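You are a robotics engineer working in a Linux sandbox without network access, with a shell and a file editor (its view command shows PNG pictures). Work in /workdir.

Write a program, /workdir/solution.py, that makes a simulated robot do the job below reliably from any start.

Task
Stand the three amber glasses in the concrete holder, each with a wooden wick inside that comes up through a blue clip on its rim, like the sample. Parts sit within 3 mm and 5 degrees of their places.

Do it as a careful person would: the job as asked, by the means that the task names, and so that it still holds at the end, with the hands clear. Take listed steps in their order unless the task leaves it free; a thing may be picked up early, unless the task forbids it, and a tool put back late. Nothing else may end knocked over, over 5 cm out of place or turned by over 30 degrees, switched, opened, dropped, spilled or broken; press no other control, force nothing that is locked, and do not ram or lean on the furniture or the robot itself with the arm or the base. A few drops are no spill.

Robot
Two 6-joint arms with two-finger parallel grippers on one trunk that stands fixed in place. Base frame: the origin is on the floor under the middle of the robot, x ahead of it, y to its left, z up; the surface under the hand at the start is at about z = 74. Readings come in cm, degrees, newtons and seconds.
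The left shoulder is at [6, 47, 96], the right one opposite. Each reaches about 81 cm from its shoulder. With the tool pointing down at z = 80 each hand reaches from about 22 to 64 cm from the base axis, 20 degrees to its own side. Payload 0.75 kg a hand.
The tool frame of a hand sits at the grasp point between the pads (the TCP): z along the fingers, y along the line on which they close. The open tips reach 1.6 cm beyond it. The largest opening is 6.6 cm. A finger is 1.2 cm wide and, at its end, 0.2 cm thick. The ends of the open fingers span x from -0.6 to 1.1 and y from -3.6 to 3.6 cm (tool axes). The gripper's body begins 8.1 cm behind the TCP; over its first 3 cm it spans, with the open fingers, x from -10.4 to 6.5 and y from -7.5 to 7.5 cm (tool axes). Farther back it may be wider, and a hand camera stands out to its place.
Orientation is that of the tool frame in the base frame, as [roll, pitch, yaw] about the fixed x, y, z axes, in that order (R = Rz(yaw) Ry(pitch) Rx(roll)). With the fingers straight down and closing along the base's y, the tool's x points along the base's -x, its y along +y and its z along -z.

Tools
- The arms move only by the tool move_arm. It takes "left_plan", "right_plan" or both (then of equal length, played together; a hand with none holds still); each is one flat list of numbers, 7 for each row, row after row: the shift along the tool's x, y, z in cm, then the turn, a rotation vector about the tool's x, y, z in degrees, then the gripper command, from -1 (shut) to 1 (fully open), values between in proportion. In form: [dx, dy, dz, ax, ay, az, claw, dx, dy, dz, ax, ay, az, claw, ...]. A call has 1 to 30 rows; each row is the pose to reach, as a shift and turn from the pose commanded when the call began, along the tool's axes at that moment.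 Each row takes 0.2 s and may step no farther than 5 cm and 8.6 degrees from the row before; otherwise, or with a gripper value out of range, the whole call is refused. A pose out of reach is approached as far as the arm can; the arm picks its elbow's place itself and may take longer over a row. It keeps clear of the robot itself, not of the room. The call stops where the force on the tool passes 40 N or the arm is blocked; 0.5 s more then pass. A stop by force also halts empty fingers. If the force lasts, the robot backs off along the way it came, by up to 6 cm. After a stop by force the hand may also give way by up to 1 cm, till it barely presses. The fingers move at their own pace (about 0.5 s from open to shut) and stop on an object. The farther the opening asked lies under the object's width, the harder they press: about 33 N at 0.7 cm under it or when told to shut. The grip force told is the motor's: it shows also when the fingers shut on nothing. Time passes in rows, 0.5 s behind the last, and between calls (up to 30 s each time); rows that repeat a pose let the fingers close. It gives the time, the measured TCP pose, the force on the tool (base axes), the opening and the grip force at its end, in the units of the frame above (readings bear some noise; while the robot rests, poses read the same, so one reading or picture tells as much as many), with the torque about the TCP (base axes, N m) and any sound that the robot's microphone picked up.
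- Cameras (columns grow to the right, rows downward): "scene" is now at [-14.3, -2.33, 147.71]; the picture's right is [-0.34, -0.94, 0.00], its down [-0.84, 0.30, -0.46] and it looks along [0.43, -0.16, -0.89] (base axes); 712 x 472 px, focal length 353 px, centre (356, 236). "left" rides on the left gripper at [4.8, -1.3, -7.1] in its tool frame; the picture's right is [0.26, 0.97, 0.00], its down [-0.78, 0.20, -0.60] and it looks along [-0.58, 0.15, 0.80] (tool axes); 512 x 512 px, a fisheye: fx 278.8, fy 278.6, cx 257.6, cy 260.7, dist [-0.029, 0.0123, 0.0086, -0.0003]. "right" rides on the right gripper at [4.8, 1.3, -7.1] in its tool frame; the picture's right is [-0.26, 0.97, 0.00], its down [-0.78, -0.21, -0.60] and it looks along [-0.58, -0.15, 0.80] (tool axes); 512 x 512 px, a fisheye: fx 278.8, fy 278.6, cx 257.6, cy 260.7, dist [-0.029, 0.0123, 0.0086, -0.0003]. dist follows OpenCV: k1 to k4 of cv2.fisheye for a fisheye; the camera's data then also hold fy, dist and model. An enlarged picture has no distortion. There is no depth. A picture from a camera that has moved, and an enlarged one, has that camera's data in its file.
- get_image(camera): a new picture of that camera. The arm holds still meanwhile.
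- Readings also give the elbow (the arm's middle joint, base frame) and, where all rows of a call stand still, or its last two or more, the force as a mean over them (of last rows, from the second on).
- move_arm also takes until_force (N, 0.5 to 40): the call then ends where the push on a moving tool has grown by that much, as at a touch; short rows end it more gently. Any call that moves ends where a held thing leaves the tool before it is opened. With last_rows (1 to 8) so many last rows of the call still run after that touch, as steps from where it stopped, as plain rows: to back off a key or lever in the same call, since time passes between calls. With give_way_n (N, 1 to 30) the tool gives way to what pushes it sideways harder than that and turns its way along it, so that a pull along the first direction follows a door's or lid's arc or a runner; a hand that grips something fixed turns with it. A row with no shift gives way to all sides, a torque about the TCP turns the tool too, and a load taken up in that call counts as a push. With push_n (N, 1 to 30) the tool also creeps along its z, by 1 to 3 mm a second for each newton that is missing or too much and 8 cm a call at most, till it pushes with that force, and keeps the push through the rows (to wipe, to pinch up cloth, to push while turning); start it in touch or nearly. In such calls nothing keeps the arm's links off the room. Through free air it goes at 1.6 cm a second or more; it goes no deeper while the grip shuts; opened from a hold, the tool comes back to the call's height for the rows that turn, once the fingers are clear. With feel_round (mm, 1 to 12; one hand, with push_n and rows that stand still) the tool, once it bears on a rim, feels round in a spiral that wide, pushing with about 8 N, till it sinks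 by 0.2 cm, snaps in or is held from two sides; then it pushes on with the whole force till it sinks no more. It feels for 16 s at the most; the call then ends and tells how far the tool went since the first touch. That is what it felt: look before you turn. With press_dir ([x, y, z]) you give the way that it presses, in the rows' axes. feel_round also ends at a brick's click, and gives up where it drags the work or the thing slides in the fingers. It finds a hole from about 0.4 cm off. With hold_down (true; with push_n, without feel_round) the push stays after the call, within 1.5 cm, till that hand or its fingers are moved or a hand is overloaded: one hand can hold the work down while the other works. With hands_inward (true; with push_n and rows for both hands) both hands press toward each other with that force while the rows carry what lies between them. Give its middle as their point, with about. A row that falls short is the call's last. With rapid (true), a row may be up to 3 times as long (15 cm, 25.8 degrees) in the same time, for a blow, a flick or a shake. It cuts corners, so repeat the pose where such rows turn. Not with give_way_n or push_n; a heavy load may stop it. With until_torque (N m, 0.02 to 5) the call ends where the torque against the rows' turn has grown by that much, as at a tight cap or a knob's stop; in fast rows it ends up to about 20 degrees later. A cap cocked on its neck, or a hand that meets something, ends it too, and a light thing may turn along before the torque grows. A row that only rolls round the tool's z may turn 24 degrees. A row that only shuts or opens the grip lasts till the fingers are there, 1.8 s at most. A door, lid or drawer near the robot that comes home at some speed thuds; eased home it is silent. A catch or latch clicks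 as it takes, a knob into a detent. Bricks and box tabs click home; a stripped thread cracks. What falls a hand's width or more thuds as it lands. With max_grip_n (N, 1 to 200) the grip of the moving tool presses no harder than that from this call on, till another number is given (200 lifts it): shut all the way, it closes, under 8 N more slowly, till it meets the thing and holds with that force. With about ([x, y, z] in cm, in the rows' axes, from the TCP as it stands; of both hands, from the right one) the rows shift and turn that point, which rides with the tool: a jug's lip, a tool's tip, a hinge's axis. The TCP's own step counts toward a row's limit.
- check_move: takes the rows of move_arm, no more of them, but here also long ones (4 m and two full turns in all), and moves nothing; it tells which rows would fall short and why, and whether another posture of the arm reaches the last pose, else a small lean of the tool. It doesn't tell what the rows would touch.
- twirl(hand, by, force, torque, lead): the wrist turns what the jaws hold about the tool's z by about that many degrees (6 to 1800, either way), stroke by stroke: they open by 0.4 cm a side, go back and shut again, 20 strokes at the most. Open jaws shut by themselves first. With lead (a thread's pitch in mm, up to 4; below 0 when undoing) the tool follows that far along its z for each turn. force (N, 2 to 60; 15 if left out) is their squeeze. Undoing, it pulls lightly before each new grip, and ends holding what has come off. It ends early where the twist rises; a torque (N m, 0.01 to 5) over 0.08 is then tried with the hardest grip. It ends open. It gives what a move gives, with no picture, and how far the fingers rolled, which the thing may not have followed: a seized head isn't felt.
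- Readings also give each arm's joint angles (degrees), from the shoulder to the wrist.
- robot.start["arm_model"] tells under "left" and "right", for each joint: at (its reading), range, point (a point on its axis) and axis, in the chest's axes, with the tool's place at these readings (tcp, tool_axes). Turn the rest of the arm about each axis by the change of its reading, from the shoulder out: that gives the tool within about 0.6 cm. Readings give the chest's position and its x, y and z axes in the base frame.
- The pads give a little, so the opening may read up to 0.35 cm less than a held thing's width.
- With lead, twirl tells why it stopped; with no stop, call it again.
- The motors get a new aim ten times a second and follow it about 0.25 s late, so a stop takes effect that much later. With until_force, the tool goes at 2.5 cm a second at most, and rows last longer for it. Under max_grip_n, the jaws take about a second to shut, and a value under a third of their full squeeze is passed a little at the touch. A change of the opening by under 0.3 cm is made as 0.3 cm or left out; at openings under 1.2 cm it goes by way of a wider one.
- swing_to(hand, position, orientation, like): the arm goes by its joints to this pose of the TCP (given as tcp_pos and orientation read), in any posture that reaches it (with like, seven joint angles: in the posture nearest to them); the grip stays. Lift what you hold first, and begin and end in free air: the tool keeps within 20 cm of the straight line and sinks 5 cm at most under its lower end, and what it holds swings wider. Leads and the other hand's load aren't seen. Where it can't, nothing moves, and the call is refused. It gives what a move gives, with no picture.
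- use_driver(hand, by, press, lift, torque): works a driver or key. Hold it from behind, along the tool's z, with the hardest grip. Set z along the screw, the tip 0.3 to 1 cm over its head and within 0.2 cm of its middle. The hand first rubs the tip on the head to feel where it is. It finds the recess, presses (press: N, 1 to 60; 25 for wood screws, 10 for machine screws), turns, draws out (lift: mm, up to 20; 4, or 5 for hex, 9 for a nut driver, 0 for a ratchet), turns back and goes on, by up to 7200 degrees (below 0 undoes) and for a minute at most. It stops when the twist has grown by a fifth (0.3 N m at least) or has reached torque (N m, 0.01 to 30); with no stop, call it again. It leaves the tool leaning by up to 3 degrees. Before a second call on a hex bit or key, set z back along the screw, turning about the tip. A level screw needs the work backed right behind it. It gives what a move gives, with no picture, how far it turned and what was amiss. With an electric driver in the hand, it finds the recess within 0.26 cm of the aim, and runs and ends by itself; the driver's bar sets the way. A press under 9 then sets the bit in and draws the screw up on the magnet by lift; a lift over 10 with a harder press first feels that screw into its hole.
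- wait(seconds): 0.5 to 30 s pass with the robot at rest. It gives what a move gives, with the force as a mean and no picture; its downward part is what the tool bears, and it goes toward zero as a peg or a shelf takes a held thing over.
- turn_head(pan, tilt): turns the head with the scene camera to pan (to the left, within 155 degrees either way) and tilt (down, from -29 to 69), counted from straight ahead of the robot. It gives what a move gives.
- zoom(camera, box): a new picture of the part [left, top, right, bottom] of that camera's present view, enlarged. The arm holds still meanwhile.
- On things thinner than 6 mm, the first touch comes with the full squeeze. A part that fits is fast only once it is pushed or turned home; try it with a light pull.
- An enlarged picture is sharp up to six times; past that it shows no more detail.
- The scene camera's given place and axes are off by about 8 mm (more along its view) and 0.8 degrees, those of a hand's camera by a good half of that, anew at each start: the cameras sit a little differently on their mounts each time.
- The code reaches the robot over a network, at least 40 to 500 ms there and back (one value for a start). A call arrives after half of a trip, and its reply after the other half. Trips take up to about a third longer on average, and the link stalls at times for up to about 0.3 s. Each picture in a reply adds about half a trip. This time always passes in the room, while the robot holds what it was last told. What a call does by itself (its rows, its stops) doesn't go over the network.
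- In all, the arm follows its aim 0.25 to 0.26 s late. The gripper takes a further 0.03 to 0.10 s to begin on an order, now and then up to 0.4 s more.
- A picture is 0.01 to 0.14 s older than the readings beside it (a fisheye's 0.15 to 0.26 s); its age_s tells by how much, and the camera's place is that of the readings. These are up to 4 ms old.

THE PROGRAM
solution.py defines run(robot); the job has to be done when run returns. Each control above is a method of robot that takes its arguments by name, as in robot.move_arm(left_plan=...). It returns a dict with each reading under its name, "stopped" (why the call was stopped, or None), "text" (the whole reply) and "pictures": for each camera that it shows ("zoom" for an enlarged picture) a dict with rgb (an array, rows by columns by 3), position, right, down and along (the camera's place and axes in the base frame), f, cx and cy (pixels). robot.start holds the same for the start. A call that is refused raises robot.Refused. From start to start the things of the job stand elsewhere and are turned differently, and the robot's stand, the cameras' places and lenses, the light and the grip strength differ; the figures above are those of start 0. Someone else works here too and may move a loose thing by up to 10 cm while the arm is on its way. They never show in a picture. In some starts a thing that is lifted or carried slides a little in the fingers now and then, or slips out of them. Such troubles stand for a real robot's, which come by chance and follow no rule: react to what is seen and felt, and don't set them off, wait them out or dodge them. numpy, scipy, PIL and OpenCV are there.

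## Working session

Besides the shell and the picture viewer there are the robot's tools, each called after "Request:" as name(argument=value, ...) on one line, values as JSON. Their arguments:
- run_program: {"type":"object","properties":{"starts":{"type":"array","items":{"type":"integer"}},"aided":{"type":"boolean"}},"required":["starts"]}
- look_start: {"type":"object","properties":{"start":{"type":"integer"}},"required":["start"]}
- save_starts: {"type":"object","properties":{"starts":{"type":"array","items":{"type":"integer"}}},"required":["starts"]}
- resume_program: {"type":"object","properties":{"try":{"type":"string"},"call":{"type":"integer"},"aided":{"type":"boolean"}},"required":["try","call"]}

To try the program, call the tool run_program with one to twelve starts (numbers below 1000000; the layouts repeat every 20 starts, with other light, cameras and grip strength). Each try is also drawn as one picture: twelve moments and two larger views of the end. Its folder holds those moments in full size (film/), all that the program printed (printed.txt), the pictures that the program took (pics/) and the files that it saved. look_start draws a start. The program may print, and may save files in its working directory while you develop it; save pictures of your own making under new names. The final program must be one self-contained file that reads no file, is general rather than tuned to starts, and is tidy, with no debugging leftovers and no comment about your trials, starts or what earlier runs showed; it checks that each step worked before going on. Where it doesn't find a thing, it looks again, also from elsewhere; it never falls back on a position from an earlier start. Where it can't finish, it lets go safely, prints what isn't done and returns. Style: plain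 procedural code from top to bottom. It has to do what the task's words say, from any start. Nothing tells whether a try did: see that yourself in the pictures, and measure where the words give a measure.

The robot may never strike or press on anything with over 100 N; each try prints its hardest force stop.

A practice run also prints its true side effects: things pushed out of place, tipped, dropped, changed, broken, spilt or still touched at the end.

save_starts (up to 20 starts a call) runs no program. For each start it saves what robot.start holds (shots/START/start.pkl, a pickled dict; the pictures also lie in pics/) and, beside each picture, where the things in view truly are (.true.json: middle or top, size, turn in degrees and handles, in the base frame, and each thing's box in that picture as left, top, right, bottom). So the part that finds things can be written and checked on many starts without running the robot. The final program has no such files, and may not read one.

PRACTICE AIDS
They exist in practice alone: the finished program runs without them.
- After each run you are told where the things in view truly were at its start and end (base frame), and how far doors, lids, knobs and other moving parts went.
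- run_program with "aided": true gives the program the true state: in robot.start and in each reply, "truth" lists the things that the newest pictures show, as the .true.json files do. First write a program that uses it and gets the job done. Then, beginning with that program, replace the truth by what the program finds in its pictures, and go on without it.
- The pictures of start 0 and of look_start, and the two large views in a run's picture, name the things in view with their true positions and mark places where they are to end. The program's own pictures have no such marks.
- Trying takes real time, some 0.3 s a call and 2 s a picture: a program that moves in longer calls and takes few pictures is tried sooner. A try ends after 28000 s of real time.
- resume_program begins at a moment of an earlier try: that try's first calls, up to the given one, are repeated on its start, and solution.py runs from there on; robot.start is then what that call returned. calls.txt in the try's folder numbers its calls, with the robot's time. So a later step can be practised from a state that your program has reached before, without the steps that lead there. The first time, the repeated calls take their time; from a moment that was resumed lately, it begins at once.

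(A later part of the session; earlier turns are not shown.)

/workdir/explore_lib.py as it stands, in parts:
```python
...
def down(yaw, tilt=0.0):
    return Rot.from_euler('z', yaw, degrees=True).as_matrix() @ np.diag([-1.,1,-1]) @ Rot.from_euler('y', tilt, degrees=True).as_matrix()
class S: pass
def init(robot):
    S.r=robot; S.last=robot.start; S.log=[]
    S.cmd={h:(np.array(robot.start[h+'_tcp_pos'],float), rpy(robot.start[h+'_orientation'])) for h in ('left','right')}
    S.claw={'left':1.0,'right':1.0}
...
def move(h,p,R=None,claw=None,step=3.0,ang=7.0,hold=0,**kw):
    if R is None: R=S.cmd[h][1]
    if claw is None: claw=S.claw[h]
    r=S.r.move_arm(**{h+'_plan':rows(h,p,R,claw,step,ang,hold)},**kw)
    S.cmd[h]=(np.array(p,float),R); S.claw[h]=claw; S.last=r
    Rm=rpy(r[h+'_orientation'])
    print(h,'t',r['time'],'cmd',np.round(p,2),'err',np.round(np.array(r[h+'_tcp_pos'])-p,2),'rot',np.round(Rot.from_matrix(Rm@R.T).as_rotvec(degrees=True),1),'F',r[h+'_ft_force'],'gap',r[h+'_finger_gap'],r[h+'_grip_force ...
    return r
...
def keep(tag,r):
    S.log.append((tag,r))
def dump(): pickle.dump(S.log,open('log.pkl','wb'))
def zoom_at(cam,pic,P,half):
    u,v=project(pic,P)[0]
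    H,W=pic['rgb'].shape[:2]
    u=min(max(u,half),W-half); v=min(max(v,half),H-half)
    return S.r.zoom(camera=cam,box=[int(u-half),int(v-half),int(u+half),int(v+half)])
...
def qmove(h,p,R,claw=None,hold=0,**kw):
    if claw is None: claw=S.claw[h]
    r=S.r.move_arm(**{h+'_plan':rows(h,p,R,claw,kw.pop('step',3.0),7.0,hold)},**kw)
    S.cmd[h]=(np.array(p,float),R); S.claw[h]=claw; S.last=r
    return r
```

Request:
run_program(starts=[0])

```text
start 0: the program ran to its end; ended at 48 s after 41 calls; force stops 0; side effects: none; picture: runs/004_start0/film.png
truly, at the start (base frame, cm): amber glass middle [46.1, 20.5, 76.9], turned 135.0 degrees; wooden wick middle [44.3, -15.5, 79.4], turned -73.0 degrees; blue centring clip middle [31.0, -21.9, 75.1], turned -115.0 degrees; amber glass middle [30.1, -9.2, 76.9], turned 11.0 degrees; wooden wick middle [45.0, -19.7, 79.4], turned -93.0 degrees; blue centring clip middle [27.8, 10.7, 75.1], turned 104.0 degrees; amber glass middle [31.4, 20.3, 76.9], turned 149.0 degrees; wooden wick middle [45.6, -23.8, 79.4], turned -66.0 degrees; blue centring clip middle [37.7, -36.3, 75.1], turned 42.0 degrees; wick rack middle [45.0, -19.7, 74.9], turned -81.0 degrees; grey concrete holder middle [40.5, 3.0, 75.1], turned -90.0 degrees; desk socket switch middle [52.3, -25.5, 77.0], turned to 12.0 degrees (shut -12.0, open 12.0); warming table plug middle [52.6, -29.7, 78.0], turned 90.0 degrees; glued sample middle [36.3, 29.7, 79.5], turned -90.0 degrees; green felt pad middle [53.0, 15.0, 75.1]; black bottle cap middle [61.0, 21.0, 83.2], turned 74.0 degrees
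truly, at the end (base frame, cm): amber glass middle [46.1, 20.5, 76.9], turned 135.0 degrees; wooden wick middle [44.3, -15.5, 79.4], turned -73.0 degrees; blue centring clip middle [31.0, -21.9, 75.1], turned -115.0 degrees; amber glass middle [30.1, -9.2, 76.9], turned 11.0 degrees; wooden wick middle [45.0, -19.7, 79.4], turned -93.0 degrees; blue centring clip middle [27.8, 10.7, 75.1], turned 104.0 degrees; amber glass middle [31.4, 20.3, 76.9], turned 149.0 degrees; wooden wick middle [45.6, -23.8, 79.4], turned -66.0 degrees; blue centring clip middle [37.7, -36.3, 75.1], turned 42.0 degrees; grey concrete holder middle [40.5, 3.0, 75.1], turned -90.0 degrees; green felt pad middle [53.0, 15.0, 75.1]; black bottle cap middle [61.0, 21.0, 83.2], turned 74.0 degrees; black bottle cap middle [64.0, 13.0, 83.2], turned 105.0 degrees; glued sample middle [36.3, 29.7, 79.5], turned -90.0 degrees; lavender oil bottle middle [61.0, 21.0, 78.8], turned 74.0 degrees; rose oil bottle middle [64.0, 13.0, 78.8], turned 105.0 degrees
truly, parts that move: desk socket switch turns from -12 (shut) to 12 (open) degrees: 12 at the start, 12 to 12 on the way, 12 at the end
.66  1.46  1.59  0.87] err [ 0.16  0.73 -0.66  0.46  0.59 -0.13] [4.8, -6.4, -1.1]
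0.8 [ 1.15  1.67 -1.51  1.07  1.44  0.84] err [ 0.35  0.87 -0.71  0.27  0.64  0.04] [4.4, -7.2, -2.1]
0.6 [ 0.74  1.69 -1.25  1.12  1.1   0.32] err [ 0.14  1.09 -0.65  0.52  0.5  -0.28] [7.5, -9.4, -1.7]
0.4 [ 0.72  1.45 -0.96  0.43  0.81  0.33] err [ 0.32  1.05 -0.56  0.03  0.41 -0.07] [8.3, -10.4, -1.8]
0.2 [ 0.49  1.4  -0.98  0.46  0.82  0.26] err [ 0.29  1.2  -0.78  0.26  0.62  0.06] [6.6, -9.2, -2.6]
0.0 [ 0.27  1.08 -0.48  0.38  0.17  0.03] err [ 0.27  1.08 -0.48  0.38  0.17  0.03] [7.3, -9.9, -2.3]
-0.2 [-0.07  0.89 -0.38  0.38  0.18 -0.34] err [ 0.13  1.09 -0.58  0.58  0.38 -0.14] [8.2, -9.4, -2.6]
-0.4 [-0.11  0.52  0.08 -0.24 -0.17 -0.35] err [ 0.29  0.92 -0.32  0.16  0.23  0.05] [8.0, -8.5, -1.7]
-0.6 [-0.31  0.42  0.13 -0.25 -0.17 -0.35] err [ 0.29  1.02 -0.47  0.35  0.43  0.25] [5.5, -7.3, -3.3]
-0.8 [-0.43  0.27  0.25 -0.72 -0.4  -0.55] err [ 0.37  1.07 -0.55  0.08  0.4   0.25] [7.4, -10.4, -2.5]
-1.0 [-0.83  0.13  0.36 -0.56 -0.51 -1.09] err [ 0.17  1.13 -0.64  0.44  0.49 -0.09] [6.2, -7.6, -2.9]
0 [-0.21  0.1   0.35  0.02 -0.11 -0.19] err [-0.21  0.1   0.35  0.02 -0.11 -0.19] [0.1, 1.2, -1.5]
1 [ 0.67  0.63 -0.7   1.28  1.24  0.13] err [-0.33 -0.37  0.3   0.28  0.24 -0.87] [-6.3, 7.9, 0.2]
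1 [ 0.68  0.7  -0.81  1.36  1.32  0.16] err [-0.32 -0.3   0.19  0.36  0.32 -0.84] [-7.0, 8.4, 0.4]
1.5 [ 1.18  1.2  -1.33  1.65  1.9   1.06] err [-0.32 -0.3   0.17  0.15  0.4  -0.44] [-6.8, 8.8, 0.0]
1.6 [ 1.35  1.22 -1.45  1.65  1.98  1.35] err [-0.25 -0.38  0.15  0.05  0.38 -0.25] [-6.8, 8.5, -0.6]
1.7 [ 1.42  1.32 -1.51  1.67  2.02  1.47] err [-0.28 -0.38  0.19 -0.03  0.32 -0.23] [-5.3, 6.6, 1.1]
1.8 [ 1.51  1.39 -1.55  1.67  1.99  1.62] err [-0.29 -0.41  0.25 -0.13  0.19 -0.18] [-4.4, 6.4, 1.7]
1.9 [ 1.57  1.52 -1.56  1.96  2.    1.66] err [-0.33 -0.38  0.34  0.06  0.1  -0.24] [-7.2, 8.0, 0.7]
2.0 [ 1.68  1.59 -1.71  1.98  2.02  1.76] err [-0.32 -0.41  0.29 -0.02  0.02 -0.24] [-6.9, 8.6, -0.3]
1 [ 1.4   1.6  -1.72  1.04  1.42  1.31] err [ 0.4   0.6  -0.72  0.04  0.42  0.31] [4.2, -5.9, -0.3]
1 [ 1.36  1.59 -1.67  0.97  1.35  1.31] err [ 0.36  0.59 -0.67 -0.03  0.35  0.31] [4.7, -5.7, 0.1]
0 [-0.01  1.22 -0.68  0.64  0.5  -0.19] err [-0.01  1.22 -0.68  0.64  0.5  -0.19] [7.9, -9.7, -2.5]
0 [-0.01  1.21 -0.66  0.58  0.5  -0.18] err [-0.01  1.21 -0.66  0.58  0.5  -0.18] [7.6, -9.3, -3.1]
wait [-0.03  1.12 -0.57  0.57  0.46 -0.18]
wait [-0.06  0.91 -0.44  0.55  0.51 -0.24]
```

```bash
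cd /workdir && cat runs/004*/printed.txt | cut -c1-140
```

```text
left t 2.4 cmd [42 10 88] err [-0.01 -0.22  0.63] rot [-0.3 -0.3  0.2] F [-0.5, -1.4, 3.4] gap 6.6 0.0 None []
0.2 [ 0.22 -0.15 -0.54  0.1   0.6   0.37] err [ 0.02 -0.35 -0.34 -0.1   0.4   0.17] [-0.4, 1.0, 3.1]
0.4 [ 0.23 -0.04 -0.53  0.68  0.61  0.34] err [-0.17 -0.44 -0.13  0.28  0.21 -0.06] [-2.7, 3.1, 1.6]
0.6 [ 0.2   0.02 -0.52  0.76  0.53  0.3 ] err [-0.4  -0.58  0.08  0.16 -0.07 -0.3 ] [-0.7, 1.7, 2.3]
0.8 [ 0.52  0.33 -0.49  0.75  0.84  0.62] err [-0.28 -0.47  0.31 -0.05  0.04 -0.18] [-5.8, 7.2, -0.1]
1.0 [ 0.79  0.49 -0.53  0.95  0.84  0.93] err [-0.21 -0.51  0.47 -0.05 -0.16 -0.07] [-5.7, 6.9, 0.4]
1.2 [ 0.89  0.8  -0.78  1.12  1.12  1.13] err [-0.31 -0.4   0.42 -0.08 -0.08 -0.07] [-6.4, 9.0, 0.2]
1.4 [ 1.04  1.05 -1.04  1.36  1.38  1.23] err [-0.36 -0.35  0.36 -0.04 -0.02 -0.17] [-7.0, 7.7, -0.4]
1.6 [ 1.34  1.1  -1.07  1.56  1.4   1.46] err [-0.26 -0.5   0.53 -0.04 -0.2  -0.14] [-5.3, 7.2, 0.2]
1.8 [ 1.49  1.29 -1.2   1.7   1.43  1.64] err [-0.31 -0.51  0.6  -0.1  -0.37 -0.16] [-7.1, 8.1, 0.1]
2.0 [ 1.7   1.71 -1.93  1.72  2.42  1.9 ] err [-0.3  -0.29  0.07 -0.28  0.42 -0.1 ] [-6.9, 8.7, 0.4]
1.8 [ 1.69  1.7  -1.95  1.79  2.11  1.92] err [-0.11 -0.1  -0.15 -0.01  0.31  0.12] [-1.7, 1.3, 1.4]
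1.6 [ 1.68  1.71 -1.96  1.78  2.11  1.62] err [ 0.08  0.11 -0.36  0.18  0.51  0.02] [-0.6, -0.2, 0.6]
1.4 [ 1.62  1.72 -1.95  1.79  2.11  1.24] err [ 0.22  0.32 -0.55  0.39  0.71 -0.16] [-1.0, -0.4, 0.3]
1.2 [ 1.47  1.7  -1.64  1.47  1.61  1.17] err [ 0.27  0.5  -0.44  0.27  0.41 -0.03] [5.6, -7.2, 0.2]
1.0 [ 1.16  1.73 -1.66  1.46  1.59  0.87] err [ 0.16  0.73 -0.66  0.46  0.59 -0.13] [4.8, -6.4, -1.1]
0.8 [ 1.15  1.67 -1.51  1.07  1.44  0.84] err [ 0.35  0.87 -0.71  0.27  0.64  0.04] [4.4, -7.2, -2.1]
0.6 [ 0.74  1.69 -1.25  1.12  1.1   0.32] err [ 0.14  1.09 -0.65  0.52  0.5  -0.28] [7.5, -9.4, -1.7]
0.4 [ 0.72  1.45 -0.96  0.43  0.81  0.33] err [ 0.32  1.05 -0.56  0.03  0.41 -0.07] [8.3, -10.4, -1.8]
0.2 [ 0.49  1.4  -0.98  0.46  0.82  0.26] err [ 0.29  1.2  -0.78  0.26  0.62  0.06] [6.6, -9.2, -2.6]
0.0 [ 0.27  1.08 -0.48  0.38  0.17  0.03] err [ 0.27  1.08 -0.48  0.38  0.17  0.03] [7.3, -9.9, -2.3]
-0.2 [-0.07  0.89 -0.38  0.38  0.18 -0.34] err [ 0.13  1.09 -0.58  0.58  0.38 -0.14] [8.2, -9.4, -2.6]
-0.4 [-0.11  0.52  0.08 -0.24 -0.17 -0.35] err [ 0.29  0.92 -0.32  0.16  0.23  0.05] [8.0, -8.5, -1.7]
-0.6 [-0.31  0.42  0.13 -0.25 -0.17 -0.35] err [ 0.29  1.02 -0.47  0.35  0.43  0.25] [5.5, -7.3, -3.3]
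-0.8 [-0.43  0.27  0.25 -0.72 -0.4  -0.55] err [ 0.37  1.07 -0.55  0.08  0.4   0.25] [7.4, -10.4, -2.5]
-1.0 [-0.83  0.13  0.36 -0.56 -0.51 -1.09] err [ 0.17  1.13 -0.64  0.44  0.49 -0.09] [6.2, -7.6, -2.9]
0 [-0.21  0.1   0.35  0.02 -0.11 -0.19] err [-0.21  0.1   0.35  0.02 -0.11 -0.19] [0.1, 1.2, -1.5]
1 [ 0.67  0.63 -0.7   1.28  1.24  0.13] err [-0.33 -0.37  0.3   0.28  0.24 -0.87] [-6.3, 7.9, 0.2]
1 [ 0.68  0.7  -0.81  1.36  1.32  0.16] err [-0.32 -0.3   0.19  0.36  0.32 -0.84] [-7.0, 8.4, 0.4]
1.5 [ 1.18  1.2  -1.33  1.65  1.9   1.06] err [-0.32 -0.3   0.17  0.15  0.4  -0.44] [-6.8, 8.8, 0.0]
1.6 [ 1.35  1.22 -1.45  1.65  1.98  1.35] err [-0.25 -0.38  0.15  0.05  0.38 -0.25] [-6.8, 8.5, -0.6]
1.7 [ 1.42  1.32 -1.51  1.67  2.02  1.47] err [-0.28 -0.38  0.19 -0.03  0.32 -0.23] [-5.3, 6.6, 1.1]
1.8 [ 1.51  1.39 -1.55  1.67  1.99  1.62] err [-0.29 -0.41  0.25 -0.13  0.19 -0.18] [-4.4, 6.4, 1.7]
1.9 [ 1.57  1.52 -1.56  1.96  2.    1.66] err [-0.33 -0.38  0.34  0.06  0.1  -0.24] [-7.2, 8.0, 0.7]
2.0 [ 1.68  1.59 -1.71  1.98  2.02  1.76] err [-0.32 -0.41  0.29 -0.02  0.02 -0.24] [-6.9, 8.6, -0.3]
1 [ 1.4   1.6  -1.72  1.04  1.42  1.31] err [ 0.4   0.6  -0.72  0.04  0.42  0.31] [4.2, -5.9, -0.3]
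1 [ 1.36  1.59 -1.67  0.97  1.35  1.31] err [ 0.36  0.59 -0.67 -0.03  0.35  0.31] [4.7, -5.7, 0.1]
0 [-0.01  1.22 -0.68  0.64  0.5  -0.19] err [-0.01  1.22 -0.68  0.64  0.5  -0.19] [7.9, -9.7, -2.5]
0 [-0.01  1.21 -0.66  0.58  0.5  -0.18] err [-0.01  1.21 -0.66  0.58  0.5  -0.18] [7.6, -9.3, -3.1]
wait [-0.03  1.12 -0.57  0.57  0.46 -0.18]
wait [-0.06  0.91 -0.44  0.55  0.51 -0.24]
```

```bash
cd /workdir && cat >> explore_lib.py <<'EOF'
def settle(h,p,R,n=3,**kw):
    p=np.array(p,float); c=p.copy()
    for i in range(n):
        r=move(h,c,R,**kw)
        e=p-np.array(r[h+'_tcp_pos'])
        if np.linalg.norm(e)<0.1: break
        c=c+e*0.9
    return r
def shot(h,tag,P=None,half=80):
    r=S.r.get_image(camera=h); r['read']=S.last; keep(tag,r)
    if P is not None:
        z=zoom_at(h,r['pictures'][h],P,half); z['read']=S.last; keep(tag+'z',z)
EOF
cat > ex3.py <<'EOF'
def run(robot):
    init(robot); np.set_printoptions(precision=2,suppress=True,linewidth=160)
    h='left'
    move(h,[27.8,10.7,86],down(-16),claw=0.4)
    settle(h,[27.8,10.7,79],down(-16))
    shot(h,'above',[27.8,10.7,75],100)
    settle(h,[27.8,10.7,77.1],down(-16))
    shot(h,'at',[27.8,10.7,75],110)
    move(h,S.cmd[h][0],claw=-1,hold=5,max_grip_n=15)
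    shot(h,'shut',[27.8,10.7,75],110)
    move(h,[27.8,10.7,95])
    shot(h,'up',[27.8,10.7,93],110)
    # left points to -y, level; right points to +y, level
    move(h,[36,12,100],down(-90,-45))
    move(h,[36,8,100],down(-90,-90))
    move('right',[36,-12,100],down(90,-45))
    move('right',[36,-3,102.5],down(90,-60))
    C=np.array(S.last['left_tcp_pos'])+[0,-1.5,0]
    shot('right','under',C,70)
    shot('left','other',S.last['right_tcp_pos'],130)
    move(h,[36,8,101],down(-90,-75))
    shot('right','under2',C,70)
    move(h,[36,8,101],down(-90,-20))
    shot('right','side',np.array(S.last['left_tcp_pos'])+[0,-.5,-1.5],70)
    move(h,[36,8,101],down(-180,0))
    shot('right','side2',np.array(S.last['left_tcp_pos'])+[0,0,-1.5],70)
    move(h,[36,8,101],down(0,0))
    shot('right','side3',np.array(S.last['left_tcp_pos'])+[0,0,-1.5],70)
    dump()
EOF
cat explore_lib.py ex3.py > solution.py
cat > mont.py <<'EOF'
import sys,pickle,glob
from PIL import Image, ImageDraw
def mont(ims,out,cols=4,size=None):
    w=max(a.shape[1] for t,a in ims);h=max(a.shape[0] for t,a in ims)
    im=Image.new('RGB',(w*cols,h*((len(ims)+cols-1)//cols)))
    d=ImageDraw.Draw(im)
    for i,(t,a) in enumerate(ims):
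        im.paste(Image.fromarray(a),((i%cols)*w,(i//cols)*h)); d.text(((i%cols)*w+4,(i//cols)*h+4),str(t),fill=(255,255,0))
    if size: im=im.resize((int(im.width*size),int(im.height*size)),Image.LANCZOS)
    im.save(out)
if __name__=='__main__':
    L=pickle.load(open(glob.glob(f'runs/{sys.argv[1]}*/log.pkl')[0],'rb'))
    ims=[(t,p['rgb']) for t,r in L for p in r['pictures'].values()]
    print([t for t,_ in ims])
    if len(sys.argv)>2: ims=[x for x in ims if x[0] in sys.argv[2].split(',')]
    mont(ims,'view/a.png',int(sys.argv[3]) if len(sys.argv)>3 else 4)
EOF
```

```text
(no output)
```

Request:
run_program(starts=[0])

```text
start 0: the program ran to its end; ended at 37 s after 36 calls; force stops 0; side effects: wk clip1 is still touched; picture: runs/005_start0/film.png
truly, at the start (base frame, cm): amber glass middle [46.1, 20.5, 76.9], turned 135.0 degrees; wooden wick middle [44.3, -15.5, 79.4], turned -73.0 degrees; blue centring clip middle [31.0, -21.9, 75.1], turned -115.0 degrees; amber glass middle [30.1, -9.2, 76.9], turned 11.0 degrees; wooden wick middle [45.0, -19.7, 79.4], turned -93.0 degrees; blue centring clip middle [27.8, 10.7, 75.1], turned 104.0 degrees; amber glass middle [31.4, 20.3, 76.9], turned 149.0 degrees; wooden wick middle [45.6, -23.8, 79.4], turned -66.0 degrees; blue centring clip middle [37.7, -36.3, 75.1], turned 42.0 degrees; wick rack middle [45.0, -19.7, 74.9], turned -81.0 degrees; grey concrete holder middle [40.5, 3.0, 75.1], turned -90.0 degrees; desk socket switch middle [52.3, -25.5, 77.0], turned to 12.0 degrees (shut -12.0, open 12.0); warming table plug middle [52.6, -29.7, 78.0], turned 90.0 degrees; glued sample middle [36.3, 29.7, 79.5], turned -90.0 degrees; green felt pad middle [53.0, 15.0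, 75.1]; black bottle cap middle [61.0, 21.0, 83.2], turned 74.0 degrees
truly, at the end (base frame, cm): amber glass middle [46.1, 20.5, 76.9], turned 135.0 degrees; wooden wick middle [44.3, -15.5, 79.4], turned -73.0 degrees; blue centring clip middle [31.0, -21.9, 75.1], turned -115.0 degrees; amber glass middle [30.1, -9.2, 76.9], turned 11.0 degrees; wooden wick middle [45.0, -19.7, 79.4], turned -93.0 degrees; blue centring clip middle [36.2, 7.9, 99.1], turned 121.0 degrees; amber glass middle [31.4, 20.3, 76.9], turned 149.0 degrees; wooden wick middle [45.6, -23.8, 79.4], turned -66.0 degrees; blue centring clip middle [37.7, -36.3, 75.1], turned 42.0 degrees; grey concrete holder middle [40.5, 3.0, 75.1], turned -90.0 degrees; green felt pad middle [53.0, 15.0, 75.1]; black bottle cap middle [61.0, 21.0, 83.2], turned 74.0 degrees; glued sample middle [36.3, 29.7, 79.5], turned -90.0 degrees; black bottle cap middle [64.0, 13.0, 83.2], turned 105.0 degrees; wick rack middle [45.0, -19.7, 74.9], turned -81.0 degrees; lavender oil bottle middle [61.0, 21.0, 78.8], turned 74.0 degrees
truly, parts that move: desk socket switch turns from -12 (shut) to 12 (open) degrees: 12 at the start, 12 to 12 on the way, 12 at the end
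left t 1.8 cmd [27.8 10.7 86. ] err [ 0.35 -0.1   0.65] rot [-0.6 -0.6  0.6] F [-0.1, -0.8, 3.0] gap 4.59 0.0 None []
left t 3.0 cmd [27.8 10.7 79. ] err [ 0.36 -0.18  0.58] rot [-0.6 -0.6  0.4] F [0.5, -1.4, 3.0] gap 4.59 0.1 None []
left t 3.8 cmd [27.48 10.86 78.48] err [ 0.5  -0.19  0.51] rot [-0.6 -0.7  0.3] F [1.1, -1.1, 3.7] gap 4.59 0.0 None []
left t 4.6 cmd [27.31 10.89 78.49] err [ 0.53 -0.18  0.42] rot [-0.6 -0.6  0.1] F [2.2, -1.3, 3.5] gap 4.59 0.0 None []
left t 5.7 cmd [27.8 10.7 77.1] err [-0.04  0.12  0.3 ] rot [ 0.  -0.2  0.1] F [-4.3, 6.6, 2.3] gap 4.59 0.1 None []
left t 6.5 cmd [27.84 10.59 76.83] err [-0.01  0.11  0.22] rot [ 0.  -0.2  0.1] F [-4.3, 7.2, 3.3] gap 4.59 0.1 None []
left t 9.6 cmd [27.84 10.59 76.83] err [-0.01  0.04  0.19] rot [-0.1 -0.2  0.2] F [-3.1, 5.3, 2.1] gap 2.51 12.4 None []
left t 11.9 cmd [27.8 10.7 95. ] err [-0.05  0.22 -0.84] rot [0.8 0.3 0.3] F [1.0, -0.5, -4.9] gap 2.51 12.6 None []
left t 15.4 cmd [ 36  12 100] err [-0.33  0.08  0.02] rot [ 0.1  0.2 -0. ] F [-6.8, 4.1, 0.5] gap 2.54 12.7 None []
left t 17.4 cmd [ 36   8 100] err [0.23 0.07 0.54] rot [ 0.2 -0.5 -0. ] F [0.5, 0.2, 3.4] gap 2.51 12.8 None []
right t 21.0 cmd [ 36 -12 100] err [-0.22 -0.03  0.14] rot [-0.3 -0.4 -0.1] F [-4.2, -2.0, 0.5] gap 6.6 0.1 None []
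right t 22.4 cmd [ 36.   -3.  102.5] err [-0.12 -0.54 -0.18] rot [-0.8  0.4 -0.1] F [-7.4, -7.2, -0.3] gap 6.6 0.0 None []
left t 24.4 cmd [ 36   8 101] err [ 0.12  0.26 -0.77] rot [0.4 0.8 0.1] F [1.8, 1.0, -6.1] gap 2.51 12.4 None []
left t 26.9 cmd [ 36   8 101] err [-0.06  0.3   0.01] rot [-0.3  0.1 -0. ] F [-5.5, 8.0, -4.0] gap 2.51 12.5 None []
left t 30.6 cmd [ 36   8 101] err [0.08 0.23 0.17] rot [-0.2  0.3  0.6] F [-6.1, 8.6, -3.1] gap 2.51 12.6 None []
left t 36.9 cmd [ 36   8 101] err [0.07 0.12 0.18] rot [ 0.1  0.1 -0. ] F [-0.4, -0.4, 1.1] gap 2.51 12.9 None []
```

```bash
cd /workdir && python3 mont.py 005 atz,shutz,upz,underz,other,otherz,under2z,sidez,side2z,side2,side3z,side3
```

```text
['above', 'abovez', 'at', 'atz', 'shut', 'shutz', 'up', 'upz', 'under', 'underz', 'other', 'otherz', 'under2', 'under2z', 'side', 'sidez', 'side2', 'side2z', 'side3', 'side3z']
```

View /workdir/view/a.png

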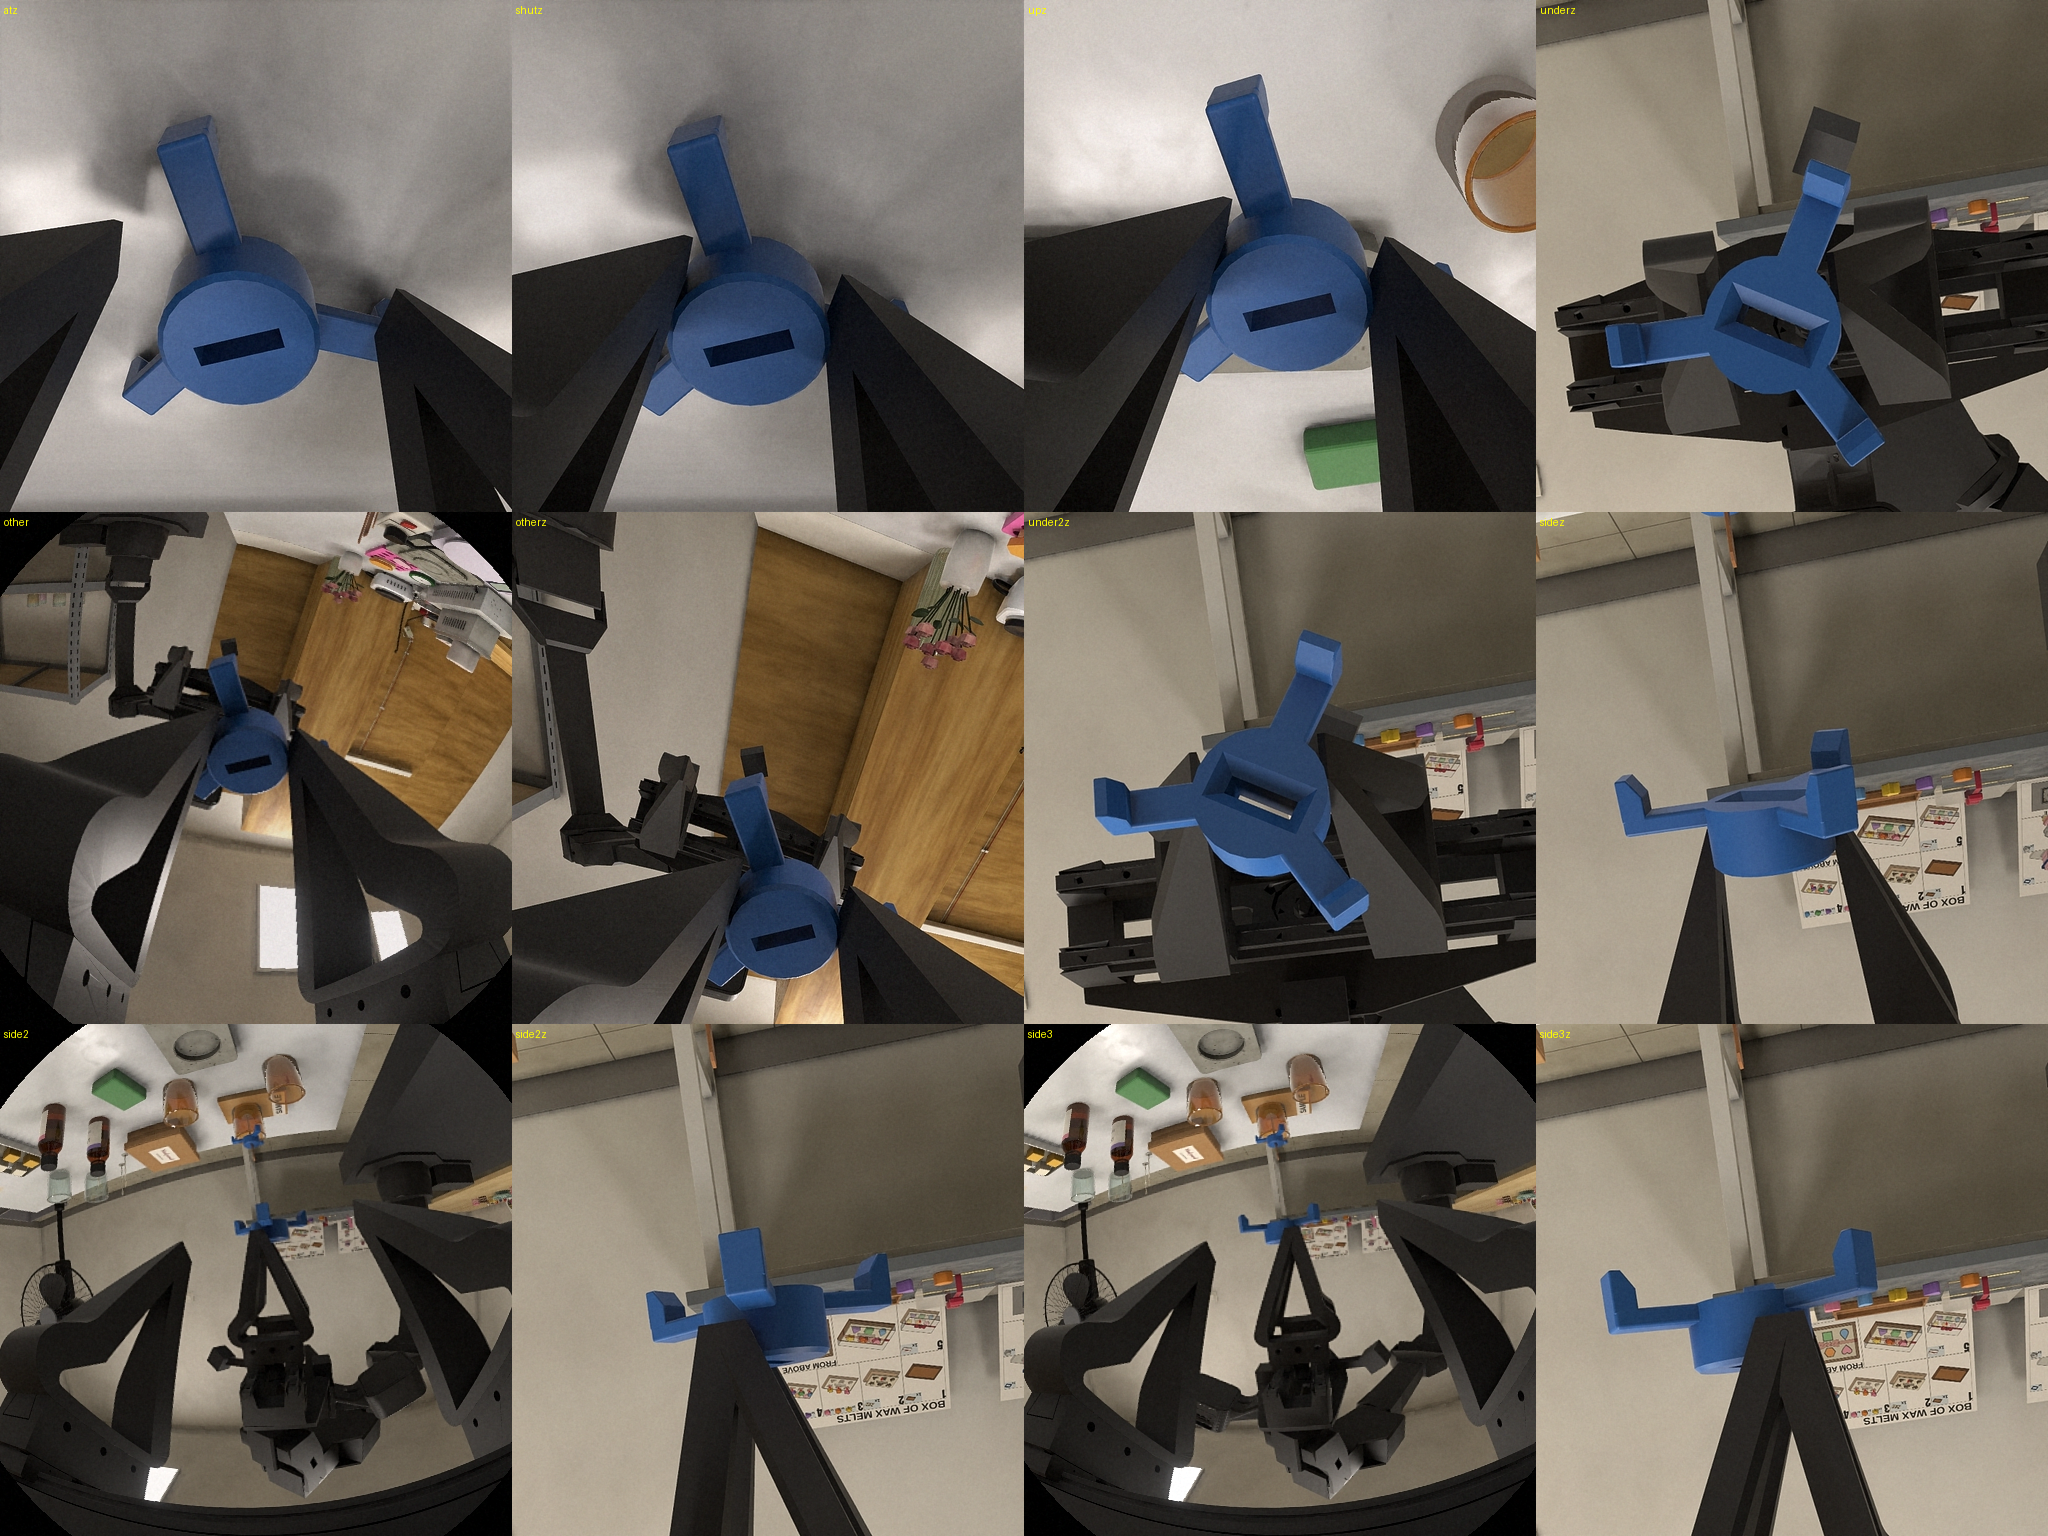

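```bash
cd /workdir && cat > ex4.py <<'EOF'
def run(robot):
    init(robot); np.set_printoptions(precision=2,suppress=True,linewidth=160)
    T=robot.start['truth']
    H=np.array([t for t in T if t['name']=='grey concrete holder'][0]['centre'])
    rng=np.random.default_rng(1)
    def go(h,p,R,tag):
        r=qmove(h,p,R,hold=1)
        r=robot.get_image(camera=h); r['read']=S.last; r['hand']=h; r['cmd']=S.cmd[h]; r.pop('truth',None); keep(tag,r)
    for h,s in (('left',1),('right',-1)):
        o='right' if h=='left' else 'left'
        qmove(o,[30,-s*35,103],down(0))
        qmove(h,[H[0]-10,H[1]+s*6,98],down(-s*30,-15))
        for i in range(14):
            az=-s*rng.uniform(-20,100); tilt=rng.uniform(0,35)
            for _ in range(100):
                p=H+[rng.uniform(-9,0),s*rng.uniform(-4,8),rng.uniform(11,20)]
                R=down(az,-tilt)
                if np.linalg.norm(p-R[:,2]*20-[6,47*s,96])<58: break
                tilt=rng.uniform(0,35);az=-s*rng.uniform(-20,100)
            go(h,p,R,f'{h}{i}')
        p=H+[-6,s*6,11]; R=down(-s*40,-15)
        go(h,p,R,h+'c')
        for i,d in enumerate([(2,0,0),(-2,0,0),(0,2,0),(0,-2,0),(0,0,2),(0,0,-2)]):
            qmove(h,p+d,R); go(h,p,R,f'{h}d{i}')
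        qmove(h,[H[0]-10,H[1]+s*6,100],down(0))
    dump()
EOF
cat explore_lib.py ex4.py > solution.py
```

```text
(no output)
```

Request:
run_program(starts=[0,7,16], aided=true)

```text
start 0: the program ran to its end; ended at 99 s after 102 calls; force stops 0; side effects: none; picture: runs/006_start0/film.png
truly, at the start (base frame, cm): amber glass middle [46.1, 20.5, 76.9], turned 135.0 degrees; wooden wick middle [44.3, -15.5, 79.4], turned -73.0 degrees; blue centring clip middle [31.0, -21.9, 75.1], turned -115.0 degrees; amber glass middle [30.1, -9.2, 76.9], turned 11.0 degrees; wooden wick middle [45.0, -19.7, 79.4], turned -93.0 degrees; blue centring clip middle [27.8, 10.7, 75.1], turned 104.0 degrees; amber glass middle [31.4, 20.3, 76.9], turned 149.0 degrees; wooden wick middle [45.6, -23.8, 79.4], turned -66.0 degrees; blue centring clip middle [37.7, -36.3, 75.1], turned 42.0 degrees; wick rack middle [45.0, -19.7, 74.9], turned -81.0 degrees; grey concrete holder middle [40.5, 3.0, 75.1], turned -90.0 degrees; desk socket switch middle [52.3, -25.5, 77.0], turned to 12.0 degrees (shut -12.0, open 12.0); warming table plug middle [52.6, -29.7, 78.0], turned 90.0 degrees; glued sample middle [36.3, 29.7, 79.5], turned -90.0 degrees; green felt pad middle [53.0, 15.0, 75.1]; black bottle cap middle [61.0, 21.0, 83.2], turned 74.0 degrees
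truly, at the end (base frame, cm): amber glass middle [46.1, 20.5, 76.9], turned 135.0 degrees; wooden wick middle [44.3, -15.5, 79.4], turned -73.0 degrees; blue centring clip middle [31.0, -21.9, 75.1], turned -115.0 degrees; amber glass middle [30.1, -9.2, 76.9], turned 11.0 degrees; wooden wick middle [45.0, -19.7, 79.4], turned -93.0 degrees; blue centring clip middle [27.8, 10.7, 75.1], turned 104.0 degrees; amber glass middle [31.4, 20.3, 76.9], turned 149.0 degrees; wooden wick middle [45.6, -23.8, 79.4], turned -66.0 degrees; blue centring clip middle [37.7, -36.3, 75.1], turned 42.0 degrees; grey concrete holder middle [40.5, 3.0, 75.1], turned -90.0 degrees; glued sample middle [36.3, 29.7, 79.5], turned -90.0 degrees; wick rack middle [45.0, -19.7, 74.9], turned -81.0 degrees; gift box lid middle [55.0, 34.5, 77.1], turned 86.0 degrees; brown gift box middle [55.0, 34.5, 75.7], turned 86.0 degrees; green felt pad middle [53.0, 15.0, 75.1]; desk socket switch middle [52.3, -25.5, 77.0], turned to 12.0 degrees (shut -12.0, open 12.0)
truly, parts that move: desk socket switch turns from -12 (shut) to 12 (open) degrees: 12 at the start, 12 to 12 on the way, 12 at the end

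start 7: the program ran to its end; ended at 99 s after 102 calls; force stops 0; side effects: none; picture: runs/006_start7/film.png
truly, at the start (base frame, cm): amber glass middle [40.6, 22.4, 76.9], turned 141.0 degrees; wooden wick middle [42.5, -14.4, 79.4], turned -95.0 degrees; blue centring clip middle [30.0, 19.2, 75.1], turned 35.0 degrees; amber glass middle [35.1, 5.4, 76.9], turned 36.0 degrees; wooden wick middle [41.5, -18.5, 79.4], turned -115.0 degrees; blue centring clip middle [35.0, -4.3, 75.1], turned 48.0 degrees; amber glass middle [29.7, 31.9, 76.9], turned 144.0 degrees; wooden wick middle [40.6, -22.6, 79.4], turned -88.0 degrees; blue centring clip middle [37.1, -33.2, 75.1], turned -134.0 degrees; wick rack middle [41.5, -18.5, 74.9], turned -103.0 degrees; grey concrete holder middle [45.5, 3.0, 75.1], turned -90.0 degrees; desk socket switch middle [57.3, -25.5, 77.0], turned to 12.0 degrees (shut -12.0, open 12.0); warming table plug middle [57.6, -29.7, 78.0], turned 90.0 degrees; glued sample middle [41.0, 37.6, 79.5], turned -92.0 degrees; green felt pad middle [58.0, 15.0, 75.1]; black bottle cap middle [66.0, 21.0, 83.2], turned 74.0 degrees
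truly, at the end (base frame, cm): amber glass middle [40.6, 22.4, 76.9], turned 141.0 degrees; wooden wick middle [42.5, -14.4, 79.4], turned -95.0 degrees; blue centring clip middle [30.0, 19.2, 75.1], turned 35.0 degrees; amber glass middle [35.1, 5.4, 76.9], turned 36.0 degrees; wooden wick middle [41.5, -18.5, 79.4], turned -115.0 degrees; blue centring clip middle [35.0, -4.3, 75.1], turned 48.0 degrees; amber glass middle [29.7, 31.9, 76.9], turned 144.0 degrees; wooden wick middle [40.6, -22.6, 79.4], turned -88.0 degrees; blue centring clip middle [37.1, -33.2, 75.1], turned -134.0 degrees; grey concrete holder middle [45.5, 3.0, 75.1], turned -90.0 degrees; glued sample middle [41.0, 37.6, 79.5], turned -92.0 degrees; wick rack middle [41.5, -18.5, 74.9], turned -103.0 degrees; green felt pad middle [58.0, 15.0, 75.1]; desk socket switch middle [57.3, -25.5, 77.0], turned to 12.0 degrees (shut -12.0, open 12.0); gift box lid middle [60.0, 34.5, 77.1], turned 86.0 degrees; black bottle cap middle [69.0, 13.0, 83.2], turned 105.0 degrees
truly, parts that move: desk socket switch turns from -12 (shut) to 12 (open) degrees: 12 at the start, 12 to 12 on the way, 12 at the end

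start 16: the program ran to its end; ended at 99 s after 102 calls; force stops 0; side effects: none; picture: runs/006_start16/film.png
truly, at the start (base frame, cm): amber glass middle [43.6, 26.1, 76.9], turned -11.0 degrees; wooden wick middle [47.3, -18.9, 79.4], turned -90.0 degrees; blue centring clip middle [35.4, -15.3, 75.1], turned -18.0 degrees; amber glass middle [33.2, 11.9, 76.9], turned -138.0 degrees; wooden wick middle [46.7, -23.1, 79.4], turned -110.0 degrees; blue centring clip middle [36.2, -0.8, 75.1], turned 134.0 degrees; amber glass middle [31.2, 31.6, 76.9], turned -178.0 degrees; wooden wick middle [46.1, -27.3, 79.4], turned -83.0 degrees; blue centring clip middle [37.2, -25.0, 75.1], turned -179.0 degrees; wick rack middle [46.7, -23.1, 74.9], turned -98.0 degrees; desk socket switch middle [57.3, -25.5, 77.0], turned to 12.0 degrees (shut -12.0, open 12.0); warming table plug middle [57.6, -29.7, 78.0], turned 90.0 degrees; grey concrete holder middle [45.5, 3.0, 75.1], turned -90.0 degrees; glued sample middle [45.2, 36.3, 79.5], turned -96.0 degrees; green felt pad middle [58.0, 15.0, 75.1]; black bottle cap middle [66.0, 21.0, 83.2], turned 74.0 degrees
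truly, at the end (base frame, cm): amber glass middle [43.6, 26.1, 76.9], turned -11.0 degrees; wooden wick middle [47.3, -18.9, 79.4], turned -90.0 degrees; blue centring clip middle [35.4, -15.3, 75.1], turned -18.0 degrees; amber glass middle [33.2, 11.9, 76.9], turned -138.0 degrees; wooden wick middle [46.7, -23.1, 79.4], turned -110.0 degrees; blue centring clip middle [36.2, -0.8, 75.1], turned 134.0 degrees; amber glass middle [31.2, 31.6, 76.9], turned -178.0 degrees; wooden wick middle [46.1, -27.3, 79.4], turned -83.0 degrees; blue centring clip middle [37.2, -25.0, 75.1], turned -179.0 degrees; grey concrete holder middle [45.5, 3.0, 75.1], turned -90.0 degrees; glued sample middle [45.2, 36.3, 79.5], turned -96.0 degrees; wick rack middle [46.7, -23.1, 74.9], turned -98.0 degrees; green felt pad middle [58.0, 15.0, 75.1]; desk socket switch middle [57.3, -25.5, 77.0], turned to 12.0 degrees (shut -12.0, open 12.0); gift box lid middle [60.0, 34.5, 77.1], turned 86.0 degrees; black bottle cap middle [69.0, 13.0, 83.2], turned 105.0 degrees
truly, parts that move: desk socket switch turns from -12 (shut) to 12 (open) degrees: 12 at the start, 12 to 12 on the way, 12 at the end
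```

```bash
cd /workdir; ls runs; python3 mont.py 007 left0,left1,left2,left3,right0,right1,right2,rightc
```

```text
002_start4
003_start0
004_start0
005_start0
006_start0
006_start16
006_start7Traceback (most recent call last):
  File "/workdir/mont.py", line 12, in <module>
    L=pickle.load(open(glob.glob(f'runs/{sys.argv[1]}*/log.pkl')[0],'rb'))
                       ~~~~~~~~~~~~~~~~~~~~~~~~~~~~~~~~~~~~~~~~~^^^
IndexError: list index out of range
```

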